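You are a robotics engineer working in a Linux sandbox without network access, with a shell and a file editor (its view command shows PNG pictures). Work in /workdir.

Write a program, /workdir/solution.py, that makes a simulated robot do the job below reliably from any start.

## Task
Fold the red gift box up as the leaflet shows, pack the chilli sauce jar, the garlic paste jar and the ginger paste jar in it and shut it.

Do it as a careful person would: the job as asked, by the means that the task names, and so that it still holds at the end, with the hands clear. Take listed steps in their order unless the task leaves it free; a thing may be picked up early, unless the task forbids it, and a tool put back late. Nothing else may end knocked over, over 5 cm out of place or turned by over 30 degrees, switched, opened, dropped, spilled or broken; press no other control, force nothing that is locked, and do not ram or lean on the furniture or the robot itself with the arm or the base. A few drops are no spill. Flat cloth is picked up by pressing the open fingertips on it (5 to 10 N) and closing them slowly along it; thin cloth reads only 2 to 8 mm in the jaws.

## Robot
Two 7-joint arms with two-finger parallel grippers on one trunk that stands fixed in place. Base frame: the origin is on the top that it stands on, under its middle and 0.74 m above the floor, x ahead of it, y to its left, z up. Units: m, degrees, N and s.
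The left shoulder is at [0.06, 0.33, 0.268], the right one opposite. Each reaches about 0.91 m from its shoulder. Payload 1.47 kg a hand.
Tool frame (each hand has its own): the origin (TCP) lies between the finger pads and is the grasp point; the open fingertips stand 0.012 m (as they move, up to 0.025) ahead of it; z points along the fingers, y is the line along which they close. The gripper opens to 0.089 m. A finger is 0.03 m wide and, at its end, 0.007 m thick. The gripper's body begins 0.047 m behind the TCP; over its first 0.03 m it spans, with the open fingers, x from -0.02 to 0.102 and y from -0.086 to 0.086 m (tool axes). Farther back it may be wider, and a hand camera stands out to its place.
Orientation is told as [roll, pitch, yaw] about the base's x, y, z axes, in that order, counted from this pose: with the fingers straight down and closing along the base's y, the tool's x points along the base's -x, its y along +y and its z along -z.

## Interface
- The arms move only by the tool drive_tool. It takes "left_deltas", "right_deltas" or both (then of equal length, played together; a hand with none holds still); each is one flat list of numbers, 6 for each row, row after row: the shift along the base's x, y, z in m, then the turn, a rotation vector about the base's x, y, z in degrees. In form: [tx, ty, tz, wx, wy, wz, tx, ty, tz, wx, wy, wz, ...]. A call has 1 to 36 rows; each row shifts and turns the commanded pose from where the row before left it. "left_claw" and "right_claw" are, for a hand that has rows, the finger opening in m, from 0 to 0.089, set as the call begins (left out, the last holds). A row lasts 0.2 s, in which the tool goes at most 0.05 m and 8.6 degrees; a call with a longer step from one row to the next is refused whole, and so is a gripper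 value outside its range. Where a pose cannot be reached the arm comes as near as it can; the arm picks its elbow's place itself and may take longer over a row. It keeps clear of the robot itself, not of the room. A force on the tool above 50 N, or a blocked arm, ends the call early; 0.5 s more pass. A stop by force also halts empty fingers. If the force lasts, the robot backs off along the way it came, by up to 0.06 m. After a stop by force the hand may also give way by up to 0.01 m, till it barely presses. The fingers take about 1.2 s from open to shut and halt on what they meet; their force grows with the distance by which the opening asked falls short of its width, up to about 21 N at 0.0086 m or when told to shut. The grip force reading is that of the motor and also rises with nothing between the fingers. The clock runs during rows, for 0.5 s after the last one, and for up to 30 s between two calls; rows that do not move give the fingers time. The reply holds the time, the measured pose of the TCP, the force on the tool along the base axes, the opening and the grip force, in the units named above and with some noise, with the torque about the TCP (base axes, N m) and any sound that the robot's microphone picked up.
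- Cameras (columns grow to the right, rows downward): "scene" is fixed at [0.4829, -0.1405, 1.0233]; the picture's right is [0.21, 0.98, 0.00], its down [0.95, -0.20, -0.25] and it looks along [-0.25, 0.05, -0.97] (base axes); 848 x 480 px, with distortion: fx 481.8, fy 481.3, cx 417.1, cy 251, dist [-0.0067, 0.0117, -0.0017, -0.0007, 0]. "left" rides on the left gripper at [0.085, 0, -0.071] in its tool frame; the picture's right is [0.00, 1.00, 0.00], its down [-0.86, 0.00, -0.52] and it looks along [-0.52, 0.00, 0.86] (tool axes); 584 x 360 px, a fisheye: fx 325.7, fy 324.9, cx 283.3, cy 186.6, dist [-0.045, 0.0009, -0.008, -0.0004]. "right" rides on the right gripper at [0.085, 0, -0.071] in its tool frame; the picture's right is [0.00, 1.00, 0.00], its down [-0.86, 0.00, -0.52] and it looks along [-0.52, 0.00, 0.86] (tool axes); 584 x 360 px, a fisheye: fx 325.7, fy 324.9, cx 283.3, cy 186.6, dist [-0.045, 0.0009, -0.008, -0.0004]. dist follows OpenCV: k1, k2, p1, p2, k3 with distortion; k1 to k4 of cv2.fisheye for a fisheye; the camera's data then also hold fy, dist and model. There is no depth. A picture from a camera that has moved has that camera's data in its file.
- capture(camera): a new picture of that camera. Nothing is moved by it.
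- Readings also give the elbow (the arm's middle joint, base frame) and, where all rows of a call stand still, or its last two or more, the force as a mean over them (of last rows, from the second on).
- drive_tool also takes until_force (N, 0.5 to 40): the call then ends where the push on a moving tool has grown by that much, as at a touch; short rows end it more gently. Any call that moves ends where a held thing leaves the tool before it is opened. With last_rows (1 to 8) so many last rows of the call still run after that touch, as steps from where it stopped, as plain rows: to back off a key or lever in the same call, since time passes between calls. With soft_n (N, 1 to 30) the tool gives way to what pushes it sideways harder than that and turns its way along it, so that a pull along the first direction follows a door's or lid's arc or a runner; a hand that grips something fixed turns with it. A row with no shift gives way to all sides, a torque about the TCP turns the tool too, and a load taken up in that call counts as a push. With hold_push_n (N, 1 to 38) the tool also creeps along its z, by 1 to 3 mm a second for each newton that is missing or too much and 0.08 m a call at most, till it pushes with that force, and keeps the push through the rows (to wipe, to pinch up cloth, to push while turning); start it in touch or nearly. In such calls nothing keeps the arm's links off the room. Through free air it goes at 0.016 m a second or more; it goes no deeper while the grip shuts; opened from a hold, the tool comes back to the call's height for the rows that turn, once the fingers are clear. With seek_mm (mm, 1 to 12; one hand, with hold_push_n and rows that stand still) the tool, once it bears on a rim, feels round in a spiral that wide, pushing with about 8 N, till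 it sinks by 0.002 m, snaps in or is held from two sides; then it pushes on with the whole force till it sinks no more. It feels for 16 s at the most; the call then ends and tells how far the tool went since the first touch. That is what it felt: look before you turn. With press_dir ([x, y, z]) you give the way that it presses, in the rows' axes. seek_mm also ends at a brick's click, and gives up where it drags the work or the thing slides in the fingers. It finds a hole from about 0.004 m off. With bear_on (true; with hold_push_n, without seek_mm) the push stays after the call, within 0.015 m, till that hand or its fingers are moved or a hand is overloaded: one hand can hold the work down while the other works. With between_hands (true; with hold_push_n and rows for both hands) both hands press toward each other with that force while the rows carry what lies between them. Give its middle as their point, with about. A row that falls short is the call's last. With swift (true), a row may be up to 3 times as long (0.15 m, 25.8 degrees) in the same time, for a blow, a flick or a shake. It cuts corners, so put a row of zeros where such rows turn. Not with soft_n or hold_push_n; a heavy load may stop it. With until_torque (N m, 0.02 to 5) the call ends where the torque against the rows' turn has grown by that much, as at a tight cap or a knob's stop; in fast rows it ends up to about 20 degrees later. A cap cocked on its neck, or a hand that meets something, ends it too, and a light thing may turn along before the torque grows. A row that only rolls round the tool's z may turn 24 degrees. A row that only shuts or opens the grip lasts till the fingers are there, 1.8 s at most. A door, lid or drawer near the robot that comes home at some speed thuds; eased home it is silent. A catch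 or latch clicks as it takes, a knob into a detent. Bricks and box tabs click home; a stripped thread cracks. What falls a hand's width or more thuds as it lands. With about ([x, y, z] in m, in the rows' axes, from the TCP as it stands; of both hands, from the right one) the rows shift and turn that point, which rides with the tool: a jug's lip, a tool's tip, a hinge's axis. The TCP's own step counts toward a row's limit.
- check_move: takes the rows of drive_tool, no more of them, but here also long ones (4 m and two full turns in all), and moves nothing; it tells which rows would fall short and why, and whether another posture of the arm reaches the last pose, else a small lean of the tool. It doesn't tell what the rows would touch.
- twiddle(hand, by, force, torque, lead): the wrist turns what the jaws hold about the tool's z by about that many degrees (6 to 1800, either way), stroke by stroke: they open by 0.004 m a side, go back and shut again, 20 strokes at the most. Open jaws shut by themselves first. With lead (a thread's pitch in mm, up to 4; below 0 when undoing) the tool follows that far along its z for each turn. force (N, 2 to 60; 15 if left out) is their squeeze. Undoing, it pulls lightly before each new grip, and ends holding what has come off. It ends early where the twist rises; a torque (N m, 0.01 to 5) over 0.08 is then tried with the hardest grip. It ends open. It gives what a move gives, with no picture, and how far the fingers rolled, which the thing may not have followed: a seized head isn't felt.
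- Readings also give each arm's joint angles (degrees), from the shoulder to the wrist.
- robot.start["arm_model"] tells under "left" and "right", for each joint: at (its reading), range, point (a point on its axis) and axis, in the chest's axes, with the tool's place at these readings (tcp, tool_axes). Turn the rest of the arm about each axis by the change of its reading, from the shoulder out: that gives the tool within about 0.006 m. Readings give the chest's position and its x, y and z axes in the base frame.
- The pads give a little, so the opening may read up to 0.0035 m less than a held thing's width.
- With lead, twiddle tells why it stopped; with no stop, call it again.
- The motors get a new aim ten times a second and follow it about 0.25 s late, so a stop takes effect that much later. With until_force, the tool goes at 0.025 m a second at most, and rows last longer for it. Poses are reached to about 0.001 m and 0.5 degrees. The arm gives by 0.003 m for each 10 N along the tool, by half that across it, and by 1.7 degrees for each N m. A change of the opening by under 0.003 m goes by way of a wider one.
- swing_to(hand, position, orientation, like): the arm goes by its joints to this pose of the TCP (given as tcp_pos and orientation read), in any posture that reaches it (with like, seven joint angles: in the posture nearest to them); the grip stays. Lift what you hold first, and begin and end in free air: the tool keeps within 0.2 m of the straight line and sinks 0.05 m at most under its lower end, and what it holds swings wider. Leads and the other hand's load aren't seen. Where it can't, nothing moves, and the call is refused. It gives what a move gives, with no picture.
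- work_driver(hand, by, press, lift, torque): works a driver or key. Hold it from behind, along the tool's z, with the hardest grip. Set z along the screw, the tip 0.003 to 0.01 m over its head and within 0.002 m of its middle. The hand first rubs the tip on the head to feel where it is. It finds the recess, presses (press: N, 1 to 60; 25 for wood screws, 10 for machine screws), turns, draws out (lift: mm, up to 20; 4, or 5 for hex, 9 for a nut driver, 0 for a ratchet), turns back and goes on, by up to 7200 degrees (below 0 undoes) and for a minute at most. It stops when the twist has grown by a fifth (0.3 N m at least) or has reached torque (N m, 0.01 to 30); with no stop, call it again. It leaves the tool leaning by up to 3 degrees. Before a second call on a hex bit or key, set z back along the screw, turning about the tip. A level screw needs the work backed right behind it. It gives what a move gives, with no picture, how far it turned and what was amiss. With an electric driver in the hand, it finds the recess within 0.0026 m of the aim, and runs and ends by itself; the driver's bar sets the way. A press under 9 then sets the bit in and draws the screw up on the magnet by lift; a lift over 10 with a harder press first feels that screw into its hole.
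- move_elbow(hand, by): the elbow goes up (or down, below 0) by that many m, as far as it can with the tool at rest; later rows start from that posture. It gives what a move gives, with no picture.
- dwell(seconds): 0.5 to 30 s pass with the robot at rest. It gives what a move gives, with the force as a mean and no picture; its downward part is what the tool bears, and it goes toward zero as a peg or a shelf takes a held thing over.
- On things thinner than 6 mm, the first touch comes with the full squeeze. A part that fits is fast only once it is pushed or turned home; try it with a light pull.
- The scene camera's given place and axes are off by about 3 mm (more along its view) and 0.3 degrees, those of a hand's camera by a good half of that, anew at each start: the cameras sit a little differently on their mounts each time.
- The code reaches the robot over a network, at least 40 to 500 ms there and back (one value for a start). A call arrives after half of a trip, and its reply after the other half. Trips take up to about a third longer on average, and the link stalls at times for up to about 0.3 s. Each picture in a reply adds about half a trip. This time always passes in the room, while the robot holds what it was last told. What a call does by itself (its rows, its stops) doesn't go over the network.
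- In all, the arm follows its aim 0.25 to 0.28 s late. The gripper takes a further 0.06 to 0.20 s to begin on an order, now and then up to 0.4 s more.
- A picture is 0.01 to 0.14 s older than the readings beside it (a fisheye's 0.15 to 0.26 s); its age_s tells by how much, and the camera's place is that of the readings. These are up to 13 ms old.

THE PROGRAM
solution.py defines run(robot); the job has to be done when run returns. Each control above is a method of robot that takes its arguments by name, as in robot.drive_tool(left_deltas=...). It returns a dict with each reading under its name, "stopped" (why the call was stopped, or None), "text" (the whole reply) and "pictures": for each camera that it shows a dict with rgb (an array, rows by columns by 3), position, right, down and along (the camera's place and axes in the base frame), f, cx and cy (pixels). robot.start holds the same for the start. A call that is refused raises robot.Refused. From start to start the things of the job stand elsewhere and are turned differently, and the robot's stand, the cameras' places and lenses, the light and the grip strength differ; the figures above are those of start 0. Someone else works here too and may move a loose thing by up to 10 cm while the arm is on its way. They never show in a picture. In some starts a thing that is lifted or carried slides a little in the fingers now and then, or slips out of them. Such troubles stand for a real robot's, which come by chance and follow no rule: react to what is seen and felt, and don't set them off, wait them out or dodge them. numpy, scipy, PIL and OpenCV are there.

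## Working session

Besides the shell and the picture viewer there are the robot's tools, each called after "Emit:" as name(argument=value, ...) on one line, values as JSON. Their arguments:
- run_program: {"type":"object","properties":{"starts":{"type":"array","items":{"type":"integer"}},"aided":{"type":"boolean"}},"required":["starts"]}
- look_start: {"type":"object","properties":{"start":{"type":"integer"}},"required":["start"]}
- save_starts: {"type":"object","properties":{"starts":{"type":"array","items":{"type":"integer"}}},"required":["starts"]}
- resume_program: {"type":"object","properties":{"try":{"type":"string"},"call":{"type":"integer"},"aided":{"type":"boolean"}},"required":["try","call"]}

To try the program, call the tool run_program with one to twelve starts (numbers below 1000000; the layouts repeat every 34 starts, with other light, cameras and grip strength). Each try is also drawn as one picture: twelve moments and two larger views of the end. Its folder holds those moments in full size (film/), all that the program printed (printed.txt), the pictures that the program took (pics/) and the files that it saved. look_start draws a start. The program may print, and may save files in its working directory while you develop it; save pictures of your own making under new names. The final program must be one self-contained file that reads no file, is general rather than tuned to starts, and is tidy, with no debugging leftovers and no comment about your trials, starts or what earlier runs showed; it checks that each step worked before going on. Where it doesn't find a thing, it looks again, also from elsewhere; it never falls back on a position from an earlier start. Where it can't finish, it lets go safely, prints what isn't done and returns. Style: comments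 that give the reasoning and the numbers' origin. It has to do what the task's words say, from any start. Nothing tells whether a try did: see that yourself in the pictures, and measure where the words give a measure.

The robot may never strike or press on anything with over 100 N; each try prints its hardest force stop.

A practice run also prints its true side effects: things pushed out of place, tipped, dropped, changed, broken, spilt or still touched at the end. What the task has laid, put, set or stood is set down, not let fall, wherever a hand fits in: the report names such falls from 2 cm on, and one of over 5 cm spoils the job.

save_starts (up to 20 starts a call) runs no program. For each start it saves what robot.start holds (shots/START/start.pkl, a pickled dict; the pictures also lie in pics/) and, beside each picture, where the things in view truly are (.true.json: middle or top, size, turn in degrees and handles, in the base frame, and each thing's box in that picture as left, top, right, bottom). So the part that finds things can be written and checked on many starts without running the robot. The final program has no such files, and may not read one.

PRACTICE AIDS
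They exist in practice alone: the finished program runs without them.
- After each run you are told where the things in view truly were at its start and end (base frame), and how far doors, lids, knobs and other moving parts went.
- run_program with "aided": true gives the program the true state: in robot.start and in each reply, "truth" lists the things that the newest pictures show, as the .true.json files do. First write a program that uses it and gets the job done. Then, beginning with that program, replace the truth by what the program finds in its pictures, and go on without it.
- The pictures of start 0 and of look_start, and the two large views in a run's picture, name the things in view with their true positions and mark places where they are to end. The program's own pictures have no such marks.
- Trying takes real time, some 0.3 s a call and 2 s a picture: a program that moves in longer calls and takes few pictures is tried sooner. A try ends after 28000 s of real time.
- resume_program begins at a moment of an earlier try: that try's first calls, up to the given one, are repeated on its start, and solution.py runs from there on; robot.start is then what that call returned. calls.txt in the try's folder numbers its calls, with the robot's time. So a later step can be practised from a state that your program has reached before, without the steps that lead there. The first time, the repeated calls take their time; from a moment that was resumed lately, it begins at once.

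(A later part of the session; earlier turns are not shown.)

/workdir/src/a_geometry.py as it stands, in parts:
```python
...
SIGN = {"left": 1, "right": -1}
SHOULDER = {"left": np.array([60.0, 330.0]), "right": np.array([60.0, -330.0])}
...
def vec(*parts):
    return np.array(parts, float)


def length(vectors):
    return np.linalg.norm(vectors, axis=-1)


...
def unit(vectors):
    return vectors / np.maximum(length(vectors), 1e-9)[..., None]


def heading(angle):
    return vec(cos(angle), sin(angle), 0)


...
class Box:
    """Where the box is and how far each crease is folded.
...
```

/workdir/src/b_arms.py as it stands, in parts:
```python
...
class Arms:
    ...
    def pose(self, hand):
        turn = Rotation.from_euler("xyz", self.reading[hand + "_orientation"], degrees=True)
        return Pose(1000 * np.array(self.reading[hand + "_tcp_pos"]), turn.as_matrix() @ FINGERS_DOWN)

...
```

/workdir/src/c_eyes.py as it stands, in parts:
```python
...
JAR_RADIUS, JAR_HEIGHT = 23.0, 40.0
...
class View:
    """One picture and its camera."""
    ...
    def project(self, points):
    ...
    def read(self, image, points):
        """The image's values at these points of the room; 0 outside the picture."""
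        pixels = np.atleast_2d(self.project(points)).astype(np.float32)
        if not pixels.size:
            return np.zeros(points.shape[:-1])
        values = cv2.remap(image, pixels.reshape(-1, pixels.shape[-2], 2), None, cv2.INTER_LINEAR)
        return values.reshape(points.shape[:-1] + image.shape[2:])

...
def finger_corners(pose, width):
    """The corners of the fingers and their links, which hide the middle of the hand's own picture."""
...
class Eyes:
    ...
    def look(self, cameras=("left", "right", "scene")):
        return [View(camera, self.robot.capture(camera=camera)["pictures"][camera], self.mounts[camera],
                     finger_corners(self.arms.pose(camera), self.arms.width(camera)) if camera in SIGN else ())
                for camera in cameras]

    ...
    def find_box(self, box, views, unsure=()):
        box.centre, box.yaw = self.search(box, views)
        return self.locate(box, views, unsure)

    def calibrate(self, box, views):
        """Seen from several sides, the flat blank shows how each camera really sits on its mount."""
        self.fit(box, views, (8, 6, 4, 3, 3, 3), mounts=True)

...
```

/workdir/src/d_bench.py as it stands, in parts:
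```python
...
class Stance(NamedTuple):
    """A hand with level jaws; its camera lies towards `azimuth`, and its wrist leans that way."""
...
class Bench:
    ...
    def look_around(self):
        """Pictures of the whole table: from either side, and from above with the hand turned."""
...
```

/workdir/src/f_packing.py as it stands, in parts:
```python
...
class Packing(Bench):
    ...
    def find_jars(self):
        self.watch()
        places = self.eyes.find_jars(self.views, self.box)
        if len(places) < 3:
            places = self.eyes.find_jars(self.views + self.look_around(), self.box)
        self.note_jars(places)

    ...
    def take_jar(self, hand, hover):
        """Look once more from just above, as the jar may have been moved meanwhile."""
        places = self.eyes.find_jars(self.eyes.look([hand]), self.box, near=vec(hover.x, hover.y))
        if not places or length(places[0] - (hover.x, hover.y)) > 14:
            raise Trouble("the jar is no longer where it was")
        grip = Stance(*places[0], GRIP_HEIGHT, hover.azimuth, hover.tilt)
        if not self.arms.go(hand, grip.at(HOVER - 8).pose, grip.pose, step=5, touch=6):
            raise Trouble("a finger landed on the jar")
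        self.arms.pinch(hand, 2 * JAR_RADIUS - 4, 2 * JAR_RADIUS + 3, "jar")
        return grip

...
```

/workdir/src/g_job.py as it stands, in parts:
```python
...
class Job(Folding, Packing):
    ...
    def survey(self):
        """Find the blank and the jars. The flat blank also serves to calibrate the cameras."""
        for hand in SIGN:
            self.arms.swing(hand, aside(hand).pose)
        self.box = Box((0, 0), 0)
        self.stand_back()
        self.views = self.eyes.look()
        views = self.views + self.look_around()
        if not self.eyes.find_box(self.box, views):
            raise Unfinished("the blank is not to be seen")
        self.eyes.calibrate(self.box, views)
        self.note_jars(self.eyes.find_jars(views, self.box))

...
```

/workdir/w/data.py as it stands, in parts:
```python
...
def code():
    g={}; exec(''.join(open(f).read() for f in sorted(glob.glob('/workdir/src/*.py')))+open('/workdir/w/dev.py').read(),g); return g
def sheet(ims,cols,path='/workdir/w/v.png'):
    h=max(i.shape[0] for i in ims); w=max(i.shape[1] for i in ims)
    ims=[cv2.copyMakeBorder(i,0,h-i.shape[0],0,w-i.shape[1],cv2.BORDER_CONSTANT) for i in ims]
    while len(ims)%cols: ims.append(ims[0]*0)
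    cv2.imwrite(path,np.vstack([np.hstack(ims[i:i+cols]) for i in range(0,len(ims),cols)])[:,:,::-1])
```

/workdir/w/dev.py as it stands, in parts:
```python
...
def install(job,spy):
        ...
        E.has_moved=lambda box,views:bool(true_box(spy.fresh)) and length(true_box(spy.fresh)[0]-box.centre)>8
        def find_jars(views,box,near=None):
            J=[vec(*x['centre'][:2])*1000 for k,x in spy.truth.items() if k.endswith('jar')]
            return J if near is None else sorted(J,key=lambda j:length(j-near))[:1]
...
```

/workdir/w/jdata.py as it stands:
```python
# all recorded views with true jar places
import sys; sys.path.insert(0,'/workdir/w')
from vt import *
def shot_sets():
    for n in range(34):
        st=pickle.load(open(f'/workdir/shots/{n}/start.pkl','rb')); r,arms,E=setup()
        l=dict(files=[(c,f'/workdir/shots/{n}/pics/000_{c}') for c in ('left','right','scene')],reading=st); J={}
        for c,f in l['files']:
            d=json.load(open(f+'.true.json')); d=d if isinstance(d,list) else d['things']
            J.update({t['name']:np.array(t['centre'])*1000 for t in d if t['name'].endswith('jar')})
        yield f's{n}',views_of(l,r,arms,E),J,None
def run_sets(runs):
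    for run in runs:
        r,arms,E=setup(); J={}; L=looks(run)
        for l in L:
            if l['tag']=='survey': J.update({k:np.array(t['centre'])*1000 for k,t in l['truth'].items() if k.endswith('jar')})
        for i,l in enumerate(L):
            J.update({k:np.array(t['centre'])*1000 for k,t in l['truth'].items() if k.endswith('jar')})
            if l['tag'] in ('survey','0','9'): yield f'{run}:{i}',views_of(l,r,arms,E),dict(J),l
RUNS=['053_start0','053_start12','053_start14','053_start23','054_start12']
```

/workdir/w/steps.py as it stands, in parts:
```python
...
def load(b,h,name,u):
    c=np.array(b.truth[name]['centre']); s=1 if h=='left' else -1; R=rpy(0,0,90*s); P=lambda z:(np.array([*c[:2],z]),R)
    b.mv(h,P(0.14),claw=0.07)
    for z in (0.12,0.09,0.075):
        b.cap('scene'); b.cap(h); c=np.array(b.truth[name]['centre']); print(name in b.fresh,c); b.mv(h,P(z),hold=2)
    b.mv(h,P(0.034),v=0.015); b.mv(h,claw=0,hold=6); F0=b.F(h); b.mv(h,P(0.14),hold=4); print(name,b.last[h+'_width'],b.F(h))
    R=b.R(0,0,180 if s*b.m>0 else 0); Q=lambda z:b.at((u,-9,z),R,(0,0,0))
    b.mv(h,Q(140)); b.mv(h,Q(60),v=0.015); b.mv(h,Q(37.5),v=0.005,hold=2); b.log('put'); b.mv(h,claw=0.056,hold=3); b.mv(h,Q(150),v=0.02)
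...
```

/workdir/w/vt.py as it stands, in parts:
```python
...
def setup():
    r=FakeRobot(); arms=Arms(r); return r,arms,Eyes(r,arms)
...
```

View /workdir/w/v.png

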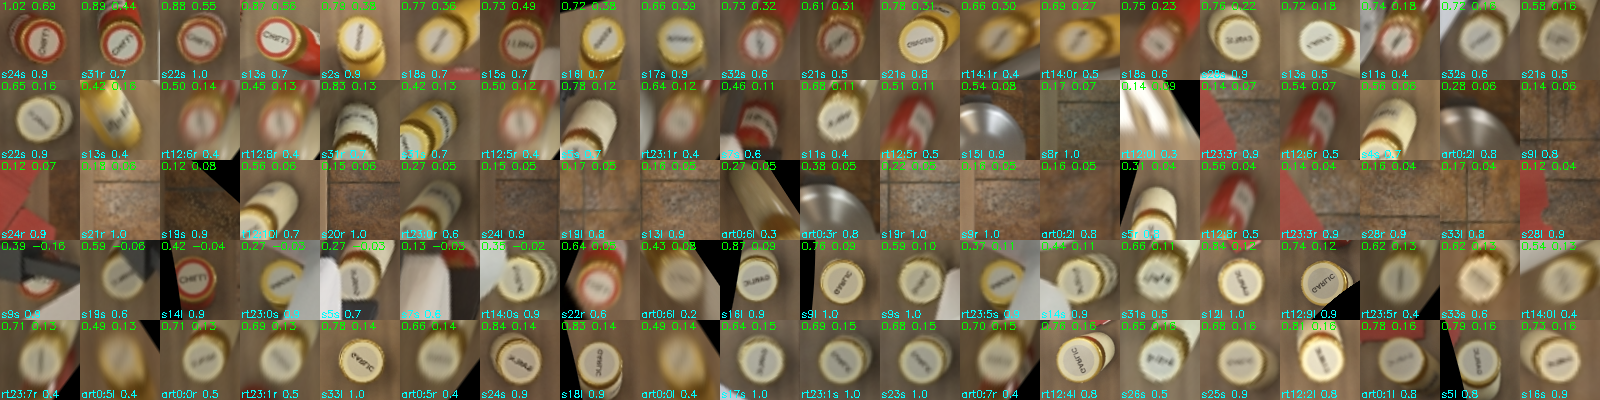

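```bash
cd /workdir && python3 - <<'E'
import re
p='/workdir/src/c_eyes.py'; s=open(p).read()
s=s.rstrip('\n')+'''

    # --- the jars --------------------------------------------------------------------------------

    @staticmethod
    def lid_likeness(view, grid, spacing):
        """Above 1 where a jar's lid is: a pale label, 15 in radius and with dark lettering, in a
        ring and a gold rim that are darker and warmer all round."""
        def around(image, radius):
            return np.array([cv2.warpAffine(image, np.c_[np.eye(2), radius / spacing * heading(angle)[:2]],
                                            image.shape[::-1]) for angle in np.arange(0, 360, 22.5)])

        colours = view.read(view.colours, grid)
        blue, warmth = colours[..., 2], colours[..., 0] - colours[..., 2]
        label = cv2.morphologyEx(blue, cv2.MORPH_CLOSE, np.ones((int(9 / spacing) | 1,) * 2))
        darker = around(label, 11) - np.min([around(blue, r) for r in (21, 23, 25)], axis=0)
        warmer = np.max([around(warmth, r) for r in (18, 21)], axis=0) - around(warmth, 11).mean(axis=0)
        lettering = cv2.GaussianBlur(label - blue, (0, 0), 5 / spacing)
        in_view = around(view.read(view.usable, grid), 17).min(axis=0) > 0.99
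        # A few of the sixteen sectors may be hidden or shine.
        return in_view * np.min([np.sort(darker, axis=0)[2] / 0.35, np.sort(warmer, axis=0)[3] / 0.09,
                                 lettering / 0.02], axis=0)

    @staticmethod
    def lid_middle(view, rough):
        """The point near this one about which the label's rings are sharpest."""
        middles = rough + np.c_[np.mgrid[-7:7.1:0.7, -7:7.1:0.7].reshape(2, -1).T, np.zeros(21 * 21)]
        rings = np.arange(12, 25)[:, None, None] * [heading(angle) for angle in range(0, 360, 15)]
        blue = view.read(view.colours, middles[:, None] + rings.reshape(-1, 3))[..., 2].reshape(-1, *rings.shape[:2])
        return middles[np.minimum(blue[:, :-3] - blue[:, 3:], 0.5).mean(axis=2).max(axis=1).argmax()]

    def find_jars(self, views, near=None):
        """The places (x, y) of up to three jars, the surest first; or, with `near`, the nearest first."""
        spacing = 2.0
        low, high = ((-150, -620), (480, 760)) if near is None else (near - 130, near + 130)
        x, y = np.mgrid[low[0]:high[0]:spacing, low[1]:high[1]:spacing]
        grid = np.stack([x, y, np.full(x.shape, JAR_HEIGHT)], axis=-1)
        sightings = []
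        for view in views:
            likeness = self.lid_likeness(view, grid, spacing)
            peaks = (likeness > 1) & (likeness == cv2.dilate(likeness, np.ones((21, 21))))
            for rough, score in zip(grid[peaks], likeness[peaks]):
                ray = view.place - rough
                steepness = ray[2] / length(ray)
                blur = length(ray) / view.picture["f"] / steepness  # mm of the lid in one pixel
                if steepness > 0.42:
                    sightings.append((min(score, 2) / blur, self.lid_middle(view, rough)[:2], blur ** -4))
        jars = []
        for _, place, _ in sorted(sightings, key=lambda sighting: -sighting[0]):
            if all(length(place - other) > 2 * JAR_RADIUS - 4 for _, other in jars):
                scores, places, weights = zip(*[s for s in sightings if length(s[1] - place) < 18])
                jars.append((sum(scores), np.average(places, axis=0, weights=weights)))
        jars.sort(key=lambda jar: -jar[0] if near is None else length(jar[1] - near))
        return [place for _, place in jars[:3]]

'''
open(p,'w').write(s)
for f in ('f_packing','g_job'):
    p=f'/workdir/src/{f}.py'; s=open(p).read()
    s=s.replace('self.eyes.find_jars(self.views, self.box)','self.eyes.find_jars(self.views)').replace('self.look_around(), self.box)','self.look_around())').replace('self.eyes.look([hand]), self.box, near','self.eyes.look([hand]), near').replace('find_jars(views, self.box)','find_jars(views)')
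    open(p,'w').write(s)
p='/workdir/w/dev.py'; s=open(p).read(); s=s.replace('def find_jars(views,box,near=None)','def find_jars(views,near=None)'); open(p,'w').write(s)
E
cat > w/jt.py <<'E'
import sys; sys.path.insert(0,'/workdir/w')
from jdata import *
import itertools
r,arms,E=setup()
def test(name,V,J,near=None):
    t=time.time(); P=E.find_jars(V,near)
    print(name,''.join(v.camera[0] for v in V),[f"{min(length(p-q[:2]) for q in J.values()):.1f}" for p in P],f'{time.time()-t:.1f}s',end=' | ')
if len(sys.argv)<2:
  for name,V,J,l in shot_sets(): test(name,V,J)
for run in sys.argv[1:] or RUNS:
    print()
    S=list(run_sets([run])); sv=[s for s in S if s[3]['tag']=='survey']
    if sv:
        V=sum((s[1] for s in sv),[]); box=Box((0,0),0); E.mounts={c:np.zeros(6) for c in E.mounts}
        for v in V: v.mount=E.mounts[v.camera]
        E.find_box(box,V); E.calibrate(box,V); test(run,V,sv[0][2])
    for name,V,J,l in S:
        for v in V: v.mount=E.mounts[v.camera]
        if l['tag']=='survey': continue
        near=arms.pose('left').place[:2] if 0 else None
        if len(V)==1: near=np.array(l['reading'][V[0].camera+'_tcp_pos'][:2])*1000
        test(name[-2:],V,J,near)
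E
python3 w/jt.py
```

```text
s0 lrs ['3.4', '2.7'] 0.5s | s1 lrs ['6.9', '5.7'] 0.5s | s2 lrs ['7.7'] 0.4s | s3 lrs ['6.3', '1.8'] 0.4s | s4 lrs ['6.8', '6.1'] 0.5s | s5 lrs ['3.4', '8.9'] 0.5s | s6 lrs ['2.9', '1.6'] 0.6s | s7 lrs ['1.8', '1.0', '48.8'] 0.6s | s8 lrs ['2.0', '3.4', '6.7'] 0.5s | s9 lrs ['2.5', '7.5'] 0.4s | s10 lrs ['3.5', '5.7', '6.1'] 0.5s | s11 lrs ['9.0'] 0.4s | s12 lrs ['3.8', '4.2', '8.5'] 0.4s | s13 lrs ['10.5', '14.4', '93.3'] 0.5s | s14 lrs ['2.1', '3.4', '6.5'] 0.5s | s15 lrs ['1.3', '7.3'] 0.6s | s16 lrs ['0.9', '3.4', '1.1'] 0.5s | s17 lrs ['2.9', '5.8', '8.2'] 0.5s | s18 lrs ['1.3', '3.2', '16.8'] 0.6s | s19 lrs ['3.0', '5.2'] 0.5s | s20 lrs ['2.6', '1.8'] 0.5s | s21 lrs ['2.5', '13.9', '19.8'] 0.6s | s22 lrs ['4.8', '10.6'] 0.7s | s23 lrs ['4.4', '3.9', '5.8'] 0.6s | s24 lrs ['2.0', '6.8', '8.6'] 0.6s | s25 lrs ['3.5', '3.8', '3.5'] 0.7s | s26 lrs ['2.1', '2.0', '2.4'] 0.7s | s27 lrs ['7.1', '8.7'] 0.6s | s28 lrs ['9.7', '8.8', '9.7'] 0.6s | s29 lrs ['4.4'] 0.5s | s30 lrs ['3.7', '2.2'] 0.5s | s31 lrs ['5.2', '3.1', '7.0'] 0.7s | s32 lrs ['2.7', '5.3', '10.4'] 0.7s | s33 lrs ['4.6', '3.1'] 0.6s | 
053_start0 lrslrslr ['1.1', '1.0', '1.6'] 1.5s | :4 l ['1.6'] 0.0s | :5 lrs ['1.2', '4.7', '1.2'] 0.5s | :6 l ['1.8'] 0.0s | :7 lrs ['1.1', '4.7', '0.5'] 0.5s | 
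053_start12 lrslrslr ['1.3', '1.3', '1.3'] 1.5s | :4 l ['2.2'] 0.0s | :5 lrs ['0.7', '1.0', '1.5'] 0.5s | 
053_start14 lrslrslr ['0.7', '6.0'] 1.3s | 
053_start23 lrslrslr ['1.6', '1.3', '1.4'] 1.6s | :4 l ['2.6'] 0.0s | :5 lrs ['1.5', '1.9', '4.5'] 0.6s | :6 l ['2.8'] 0.0s | :7 lrs ['1.5', '4.5', '2.4'] 0.7s | 
:6 lrs ['3.1', '3.9', '3.5'] 0.7s | :7 r ['3.8'] 0.0s | :8 lrs ['1.3', '2.5', '3.8'] 0.6s | :9 l ['0.4', '1.7'] 0.0s | 10 lrs ['2.4', '5.3', '3.5'] 0.7s | 11 l ['1.3'] 0.0s | 12 lrs ['1.7', '4.9', '4.9'] 0.7s | 
```

```bash
cd /workdir && cat > w/jt2.py <<'E'
import sys; sys.path.insert(0,'/workdir/w')
from jdata import *
r,arms,E=setup(); ims=[]
for run in RUNS[:4]:
    S=list(run_sets([run])); sv=[s for s in S if s[3]['tag']=='survey']
    V=sum((s[1] for s in sv),[]); box=Box((0,0),0); E.mounts={c:np.zeros(6) for c in E.mounts}
    for v in V: v.mount=E.mounts[v.camera]
    E.find_box(box,V); E.calibrate(box,V)
    print(run,{k:v.round() for k,v in sv[0][2].items()})
    if '14' in run:
        for v in V:
            im=v.picture['rgb'].copy()
            for j in sv[0][2].values(): cv2.circle(im,tuple(v.project(vec(j[0],j[1],40)).astype(int)),14,(0,255,0),1)
            ims.append(cv2.resize(im,(584,360)))
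    for name,V,J,l in S:
        for v in V:
            v.mount=E.mounts[v.camera]
            if v.camera=='scene': continue
            for p in E.find_jars([v]):
                j=min(J.values(),key=lambda q:length(q[:2]-p)); ray=v.place-vec(*p,40); d=unit(ray[:2]); e=p-j[:2]
                print(f" {name[-2:]}{v.camera[0]} tan{length(ray[:2])/ray[2]:.1f} along {e@d:.1f} across {np.cross(d,e):.1f}",end=';')
    print()
sheet(ims[:2]+ims[3:],3)
E
python3 w/jt2.py 2>&1 | grep -v Warn
```

```text
  print(f" {name[-2:]}{v.camera[0]} tan{length(ray[:2])/ray[2]:.1f} along {e@d:.1f} across {np.cross(d,e):.1f}",end=';')
053_start0 {'chilli sauce jar': array([ 97., 223.,  20.]), 'garlic paste jar': array([310., 214.,  20.]), 'ginger paste jar': array([ 270., -418.,   20.])}
 :0l tan0.7 along -0.2 across -1.4; :0l tan1.5 along -1.8 across -0.6; :0r tan1.2 along 5.1 across 1.6; :0r tan1.6 along 0.4 across -0.8; :1l tan0.8 along -0.4 across -0.6; :1l tan1.5 along -1.7 across 0.8; :1r tan0.9 along -1.0 across 1.0; :2l tan0.7 along 1.4 across 0.3; :2l tan0.9 along -0.7 across -0.2; :4l tan0.7 along -0.4 across -1.9; :5l tan1.1 along 0.5 across -1.0; :5r tan1.2 along 4.5 across 1.0; :5r tan2.1 along 2.2 across -1.2; :6l tan1.7 along -0.9 across -1.5; :7l tan1.1 along 0.5 across -1.0; :7l tan1.3 along -0.5 across 0.0; :7r tan1.2 along 4.5 across 1.2; :7r tan2.1 along 0.7 across -1.3;
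053_start12 {'chilli sauce jar': array([256., 339.,  20.]), 'garlic paste jar': array([296., 213.,  20.]), 'ginger paste jar': array([ 280., -372.,   20.])}
 :0l tan0.7 along -1.2 across -0.6; :0l tan1.1 along -0.5 across -1.5; :0r tan1.1 along -0.8 across 1.0; :0r tan1.6 along -0.2 across -1.3; :0r tan2.1 along -0.9 across -1.1; :1l tan0.8 along -0.7 across 0.1; :1l tan0.9 along -1.3 across -0.3; :1r tan0.8 along -1.3 across 0.2; :2l tan0.7 along 0.6 across -1.9; :4l tan0.8 along -1.2 across -2.0; :5l tan1.1 along -0.3 across -0.6; :5l tan1.3 along 1.0 across -0.9; :5r tan1.1 along -0.4 across 1.4; :5r tan2.1 along -0.7 across -0.3;
053_start14 {'chilli sauce jar': array([304., 372.,  20.]), 'garlic paste jar': array([-13., 450.,  20.]), 'ginger paste jar': array([  9., -91.,  20.])}
 :0l tan1.1 along 0.8 across 0.1; :0r tan1.8 along 9.9 across 0.5; :1l tan0.7 along 0.6 across 0.0; :1r tan2.0 along -1.4 across 2.0; :2l tan1.2 along -1.0 across 1.3; :3r tan0.8 along 6.3 across 0.9;
053_start23 {'chilli sauce jar': array([196., 246.,  20.]), 'garlic paste jar': array([261., 125.,  20.]), 'ginger paste jar': array([ 249., -393.,   20.])}
 :0l tan0.9 along -1.6 across 0.7; :0l tan1.1 along -2.0 across -0.6; :0r tan1.2 along 3.9 across 0.6; :0r tan1.4 along -0.4 across 0.0; :0r tan1.9 along -1.0 across -0.2; :1l tan1.2 along 0.0 across 0.5; :1l tan1.2 along -1.8 across -0.3; :1r tan0.9 along -1.0 across 0.6; :1r tan1.9 along -0.6 across -0.7; :2l tan0.5 along -1.0 across -1.8; :4l tan0.8 along -2.3 across -0.0; :5l tan1.1 along -0.1 across -1.9; :5l tan1.1 along -1.8 across -1.2; :5r tan1.2 along 4.4 across 1.0; :5r tan1.9 along -0.9 across -0.2; :5r tan2.1 along -0.2 across -0.7; :6l tan1.3 along -2.1 across -1.0; :7l tan1.1 along 0.4 across -1.5; :7l tan1.3 along -1.5 across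 -1.9; :7r tan1.2 along 4.4 across 1.0; :7r tan2.1 along -0.6 across 0.3;
```

View /workdir/w/v.png

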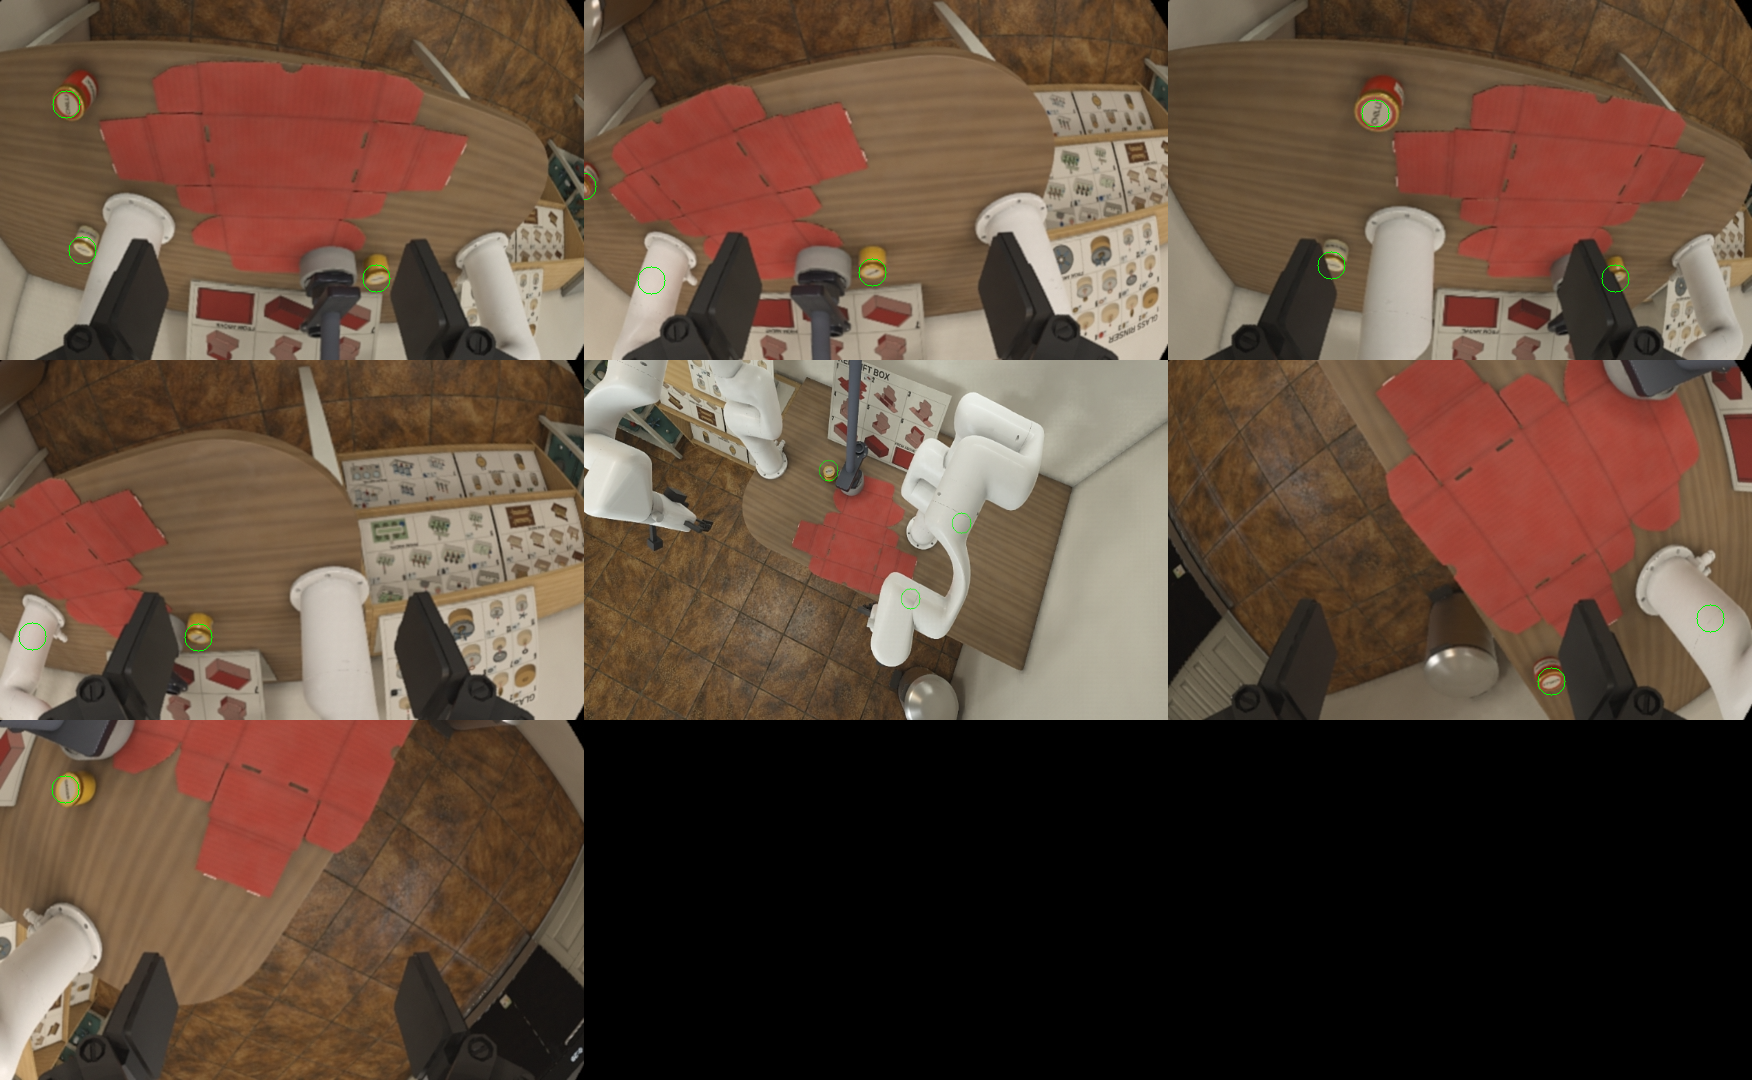

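```bash
cd /workdir && cat > w/jt3.py <<'E'
import sys; sys.path.insert(0,'/workdir/w')
from jdata import *
r,arms,E=setup(); cases=[]; rng=np.random.default_rng(0)
for run in RUNS:
    S=list(run_sets([run])); sv=[s for s in S if s[3]['tag']=='survey']
    if run.startswith('054'): sv=[s for s in run_sets(['053_start12']) if s[3]['tag']=='survey']
    V=sum((s[1] for s in sv),[]); box=Box((0,0),0); E.mounts={c:np.zeros(6) for c in E.mounts}
    for v in V: v.mount=E.mounts[v.camera]
    E.find_box(box,V); E.calibrate(box,V)
    for name,V,J,l in S:
        for v in V:
            v.mount=E.mounts[v.camera]
            for p in E.find_jars([v]):
                k,j=min(J.items(),key=lambda q:length(q[1][:2]-p))
                if length(j[:2]-p)<15: cases.append((v,k,j))
mid=np.c_[np.mgrid[-7:7.1:0.7,-7:7.1:0.7].reshape(2,-1).T,np.zeros(441)]
rings=np.arange(10,26)[:,None,None]*[heading(a) for a in range(0,360,15)]
res={}
for v,k,j in cases:
    M=vec(j[0],j[1],j[2]+20)+np.r_[rng.normal(0,1.5,2),0]+mid
    C=v.read(v.colours,M[:,None]+rings.reshape(-1,3)).reshape(441,16,24,3); b=C[...,2]; w=C[...,0]-b
    d=b[:,:-3]-b[:,3:]; dw=w[:,3:]-w[:,:-3]; sym=lambda a:np.minimum(a[...,:12],a[...,12:])
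    for n,s in dict(old=np.minimum(d,.5).mean(2).max(1),sym=sym(d).mean(2).max(1),symsq=(np.maximum(sym(d),0).mean(2)**2).sum(1),w=dw.mean(2).max(1),wsym=sym(dw).mean(2).max(1),
        med=np.median(d,2).max(1),q=np.percentile(d,25,axis=2).max(1),var=-b[:,2:11].std(2).sum(1),wq=np.percentile(dw,25,axis=2).max(1),both=(np.percentile(dw+d,25,axis=2)).max(1)).items():
        res.setdefault(n,{}).setdefault(k[:3]+v.camera[0].replace('l','r'),[]).append(length(M[s.argmax()][:2]-j[:2]))
for n,a in res.items(): print(n.ljust(6),' '.join(f"{k}:{np.mean(x):.1f}/{np.max(x):.1f}" for k,x in sorted(a.items())))
print(np.array([[q[:2] for q in J.values()] for _,_,J,_ in shot_sets()]).round().astype(int).reshape(34,6).tolist())
E
python3 w/jt3.py
```

```text
old    chir:1.6/2.9 chis:1.0/1.9 garr:1.5/3.0 gars:1.8/2.3 ginr:2.8/7.9 gins:2.8/4.1
sym    chir:1.5/3.2 chis:1.0/1.9 garr:1.4/2.2 gars:1.7/2.7 ginr:1.3/2.4 gins:2.1/3.3
symsq  chir:1.5/2.6 chis:1.1/1.9 garr:1.2/2.2 gars:1.5/2.3 ginr:1.3/2.4 gins:1.3/2.0
w      chir:1.3/2.6 chis:1.1/1.9 garr:2.2/6.9 gars:1.3/2.2 ginr:2.0/5.3 gins:3.7/7.1
wsym   chir:1.4/3.2 chis:1.2/1.9 garr:1.4/3.0 gars:1.4/2.3 ginr:1.6/2.4 gins:0.9/1.7
med    chir:1.6/4.0 chis:1.4/2.2 garr:2.1/5.9 gars:1.5/2.9 ginr:2.1/7.9 gins:1.2/2.4
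q      chir:1.6/3.2 chis:1.1/1.8 garr:1.3/2.2 gars:1.5/2.3 ginr:1.5/3.4 gins:1.7/3.5
var    chir:1.5/2.6 chis:1.1/1.8 garr:1.4/2.4 gars:1.2/2.3 ginr:1.4/2.3 gins:0.8/1.7
wq     chir:1.5/2.8 chis:1.2/1.9 garr:1.4/2.5 gars:1.4/2.3 ginr:1.6/3.0 gins:1.2/2.3
both   chir:1.5/3.2 chis:1.1/1.9 garr:1.2/2.9 gars:1.4/2.3 ginr:1.8/3.8 gins:1.1/2.4
[[97, 223, 310, 214, 270, -418], [363, -459, 22, -480, 184, 200], [64, 182, 176, 149, 194, -553], [277, 185, 101, 232, 226, -417], [220, 286, 348, 202, 108, -225], [280, 383, 350, 283, 252, -320], [285, 204, 127, 213, 308, -416], [332, 442, 227, 437, 85, -189], [237, 387, 357, 287, 132, -200], [291, 341, 342, 253, 274, -328], [340, 157, 158, 197, 171, -427], [181, 286, 329, 294, 164, -561], [256, 339, 296, 213, 280, -372], [287, 149, 62, 118, 198, -611], [304, 372, -13, 450, 9, -91], [303, 363, 160, 538, 104, -154], [352, 127, 287, 235, 349, -325], [130, 166, 360, 249, 193, -465], [293, 371, 92, 541, 239, -172], [-5, 228, 187, 428, 64, -205], [228, 235, 36, 223, 226, -364], [264, 411, 158, 532, 199, -318], [225, 300, 29, 215, 251, -313], [196, 246, 261, 125, 249, -393], [200, 135, 72, 169, 273, -514], [269, 340, 19, 179, 51, -228], [289, 363, 136, 468, 209, -179], [258, 222, 220, 320, 234, -360], [252, 204, 77, 220, -4, -499], [234, 186, 179, 261, 274, -460], [291, 145, 95, 178, 272, -419], [356, 301, 269, 414, 331, -362], [295, 238, 195, 277, 188, -426], [113, 177, 340, 270, 300, -341]]
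```

```bash
cd /workdir && python3 - <<'E'
p='/workdir/src/c_eyes.py'; s=open(p).read()
a=s.index('        """The point near this one about which'); b=s.index('    def find_jars')
s=s[:a]+'''        """The point near this one round which the label's rings are most even."""
        middles = rough + np.mgrid[-7:7.1:0.7, -7:7.1:0.7, 0:1].reshape(3, -1).T
        rings = np.arange(12, 21)[:, None, None] * [heading(angle) for angle in range(0, 360, 15)]
        blue = view.read(view.colours, middles[:, None] + rings.reshape(-1, 3))[..., 2]
        return middles[blue.reshape(-1, *rings.shape[:2]).std(axis=2).sum(axis=1).argmin()]

'''+s[b:]
open(p,'w').write(s)
E
cat > w/cover.py <<'E'
import sys; sys.path.insert(0,'/workdir/w')
from jdata import *
pic0=load('/workdir/shots/0/pics/000_left')
def view(st,width):
    p=st.pose; pic=dict(pic0); A=p.axes
    pic.update(position=(p.place+A@[85,0,-71])/1000,right=A@[0,1,0],down=A@[-.857,0,-.516],along=A@[-.516,0,.857])
    return View('left',pic,np.zeros(6),finger_corners(p,width))
def seen(v,P):
    ok=np.min([v.read(v.usable,P+20*heading(a)) for a in range(0,360,45)],0)>.99
    ray=v.place-P; st=ray[...,2]/length(ray); ok&=(st>0.5)
    for c,r,h in ((SHOULDER['left'],50,350),(SHOULDER['right'],50,350),(vec(-15,0),45,130)):
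        for t in np.linspace(0,1,30):
            Q=P+t*ray; ok&=~((length(Q[...,:2]-c)<r+15)&(Q[...,2]<h))
    return ok
x,y=np.mgrid[-100:420:4,-700:700:4]; P=np.stack([x,y,0*x+40],-1).astype(float)
J=np.array([[q[:2] for q in J.values()] for _,_,J,_ in shot_sets()]).reshape(-1,2)
ims=[]
def show(sts):
    n=sum(seen(view(s,w),P)*1 for s,w in sts); im=np.zeros(x.shape+(3,),np.uint8); im[n==1]=(90,90,0); im[n>1]=(0,110,0); im=cv2.resize(im,None,fx=2,fy=2,interpolation=0)
    for j in J: cv2.circle(im,(int(j[1]+700)//2,int(j[0]+100)//2),3,(255,255,255),-1)
    ims.append(im)
base=[(f(h),89) for h in SIGN for f in (watching,aside)]
across=[(Stance(290,30*s,300,-120*s,-8),89) for s in (1,-1)]
show(base[::2]); show(base); show(base+across)
show(base+across+[(Stance(270,375*s,270,-35*s,-5),89) for s in (1,-1)])
show(base+[(Stance(270,375*s,270,-35*s,-5),89) for s in (1,-1)]+[(Stance(260,150*s,280,15*s,-5),89) for s in (1,-1)])
show(base+[(Stance(270,375*s,270,-35*s,-5),0) for s in (1,-1)]+[(Stance(260,150*s,280,15*s,-5),0) for s in (1,-1)])
sheet(ims,2)
E
python3 w/cover.py
```

```text
(no output)
```

View /workdir/w/v.png

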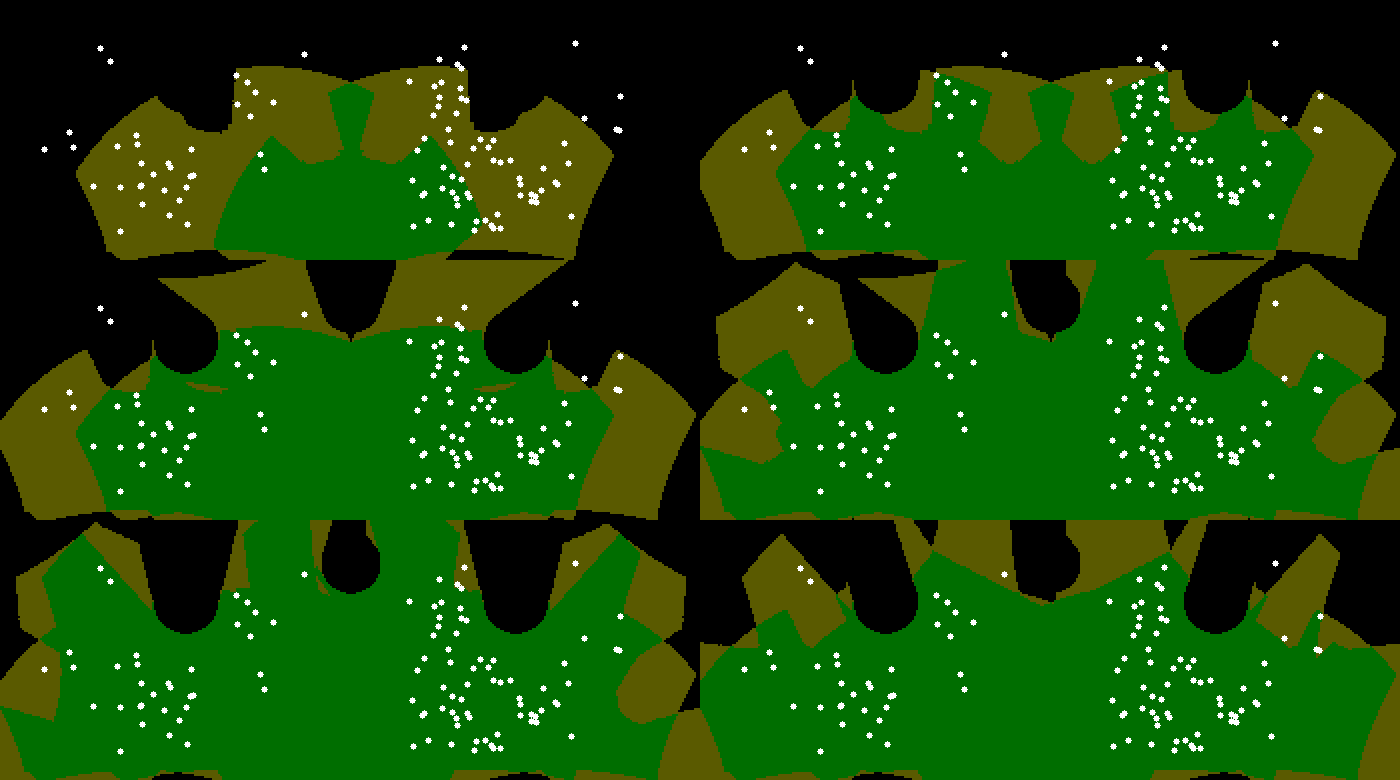

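```bash
cd /workdir && cat > w/jt4.py <<'E'
import sys; sys.path.insert(0,'/workdir/w')
from jdata import *
import itertools
r,arms,E=setup(); sp=2.; x,y=np.mgrid[-150:480:sp,-620:760:sp]; grid=np.stack([x,y,0*x+40],-1); R=[]
rings=np.arange(12,21)[:,None,None]*[heading(a) for a in range(0,360,15)]
for name,V,J,l in itertools.chain(shot_sets(),run_sets(RUNS)):
    for v in V:
        L=E.lid_likeness(v,grid,sp); pk=(L>0.7)&(L==cv2.dilate(L,np.ones((21,21))))
        for p,s in zip(grid[pk],L[pk]):
            m=E.lid_middle(v,p); ray=v.place-m; b=v.read(v.colours,m+rings)[...,2]
            g=np.arange(-40,40)*1.0; X,Y=np.meshgrid(g,g)
            R.append(dict(name=name,cam=v.camera,d=min(length(m[:2]-q[:2]) for q in J.values()),s=s,st=ray[2]/length(ray),ev=b.std(1).mean(),drop=b[0].mean()-b[-1].mean(),tile=v.read(v.picture['rgb'],np.stack([m[0]+X,m[1]+Y,0*X+40],-1))))
T=[r for r in R if r['d']<21 and r['st']>.42]; N=[r for r in R if r['d']>=21]
np.set_printoptions(precision=2,suppress=True,linewidth=200)
for k in ('s','ev'): print(k,np.percentile([r[k] for r in T],[0,2,5,10,50,90,95,98,100]))
for r in N: print(r['name'],r['cam'],*[f"{k}={r[k]:.2f}" for k in ('d','s','st','ev')])
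sheet([r['tile'] for r in N+sorted(T,key=lambda r:-r['ev'])[:10]],20)
E
python3 w/jt4.py
```

```text
s [0.76 1.39 1.68 1.76 2.2  2.66 3.47 3.96 4.24]
ev [0.02 0.03 0.03 0.03 0.05 0.09 0.11 0.13 0.33]
s1 scene d=61.61 s=0.94 st=0.62 ev=0.22
s4 right d=55.15 s=0.99 st=0.74 ev=0.27
s4 scene d=53.03 s=0.77 st=0.65 ev=0.25
s7 scene d=44.65 s=1.04 st=0.58 ev=0.34
s13 scene d=92.52 s=1.09 st=0.42 ev=0.18
s15 left d=192.61 s=0.87 st=0.86 ev=0.21
s18 scene d=26.88 s=1.36 st=0.57 ev=0.07
s21 scene d=24.11 s=1.62 st=0.48 ev=0.03
s31 right d=52.34 s=1.78 st=0.68 ev=0.38
s31 scene d=46.99 s=1.52 st=0.71 ev=0.27
053_start12:0 right d=68.01 s=0.80 st=0.47 ev=0.25
053_start12:5 right d=70.57 s=1.00 st=0.47 ev=0.24
053_start14:0 right d=78.18 s=0.83 st=0.47 ev=0.27
053_start23:0 right d=54.07 s=0.73 st=0.64 ev=0.17
054_start12:6 right d=71.33 s=1.07 st=0.47 ev=0.24
054_start12:7 right d=156.80 s=1.30 st=0.58 ev=0.26
054_start12:8 right d=70.65 s=1.00 st=0.48 ev=0.25
```

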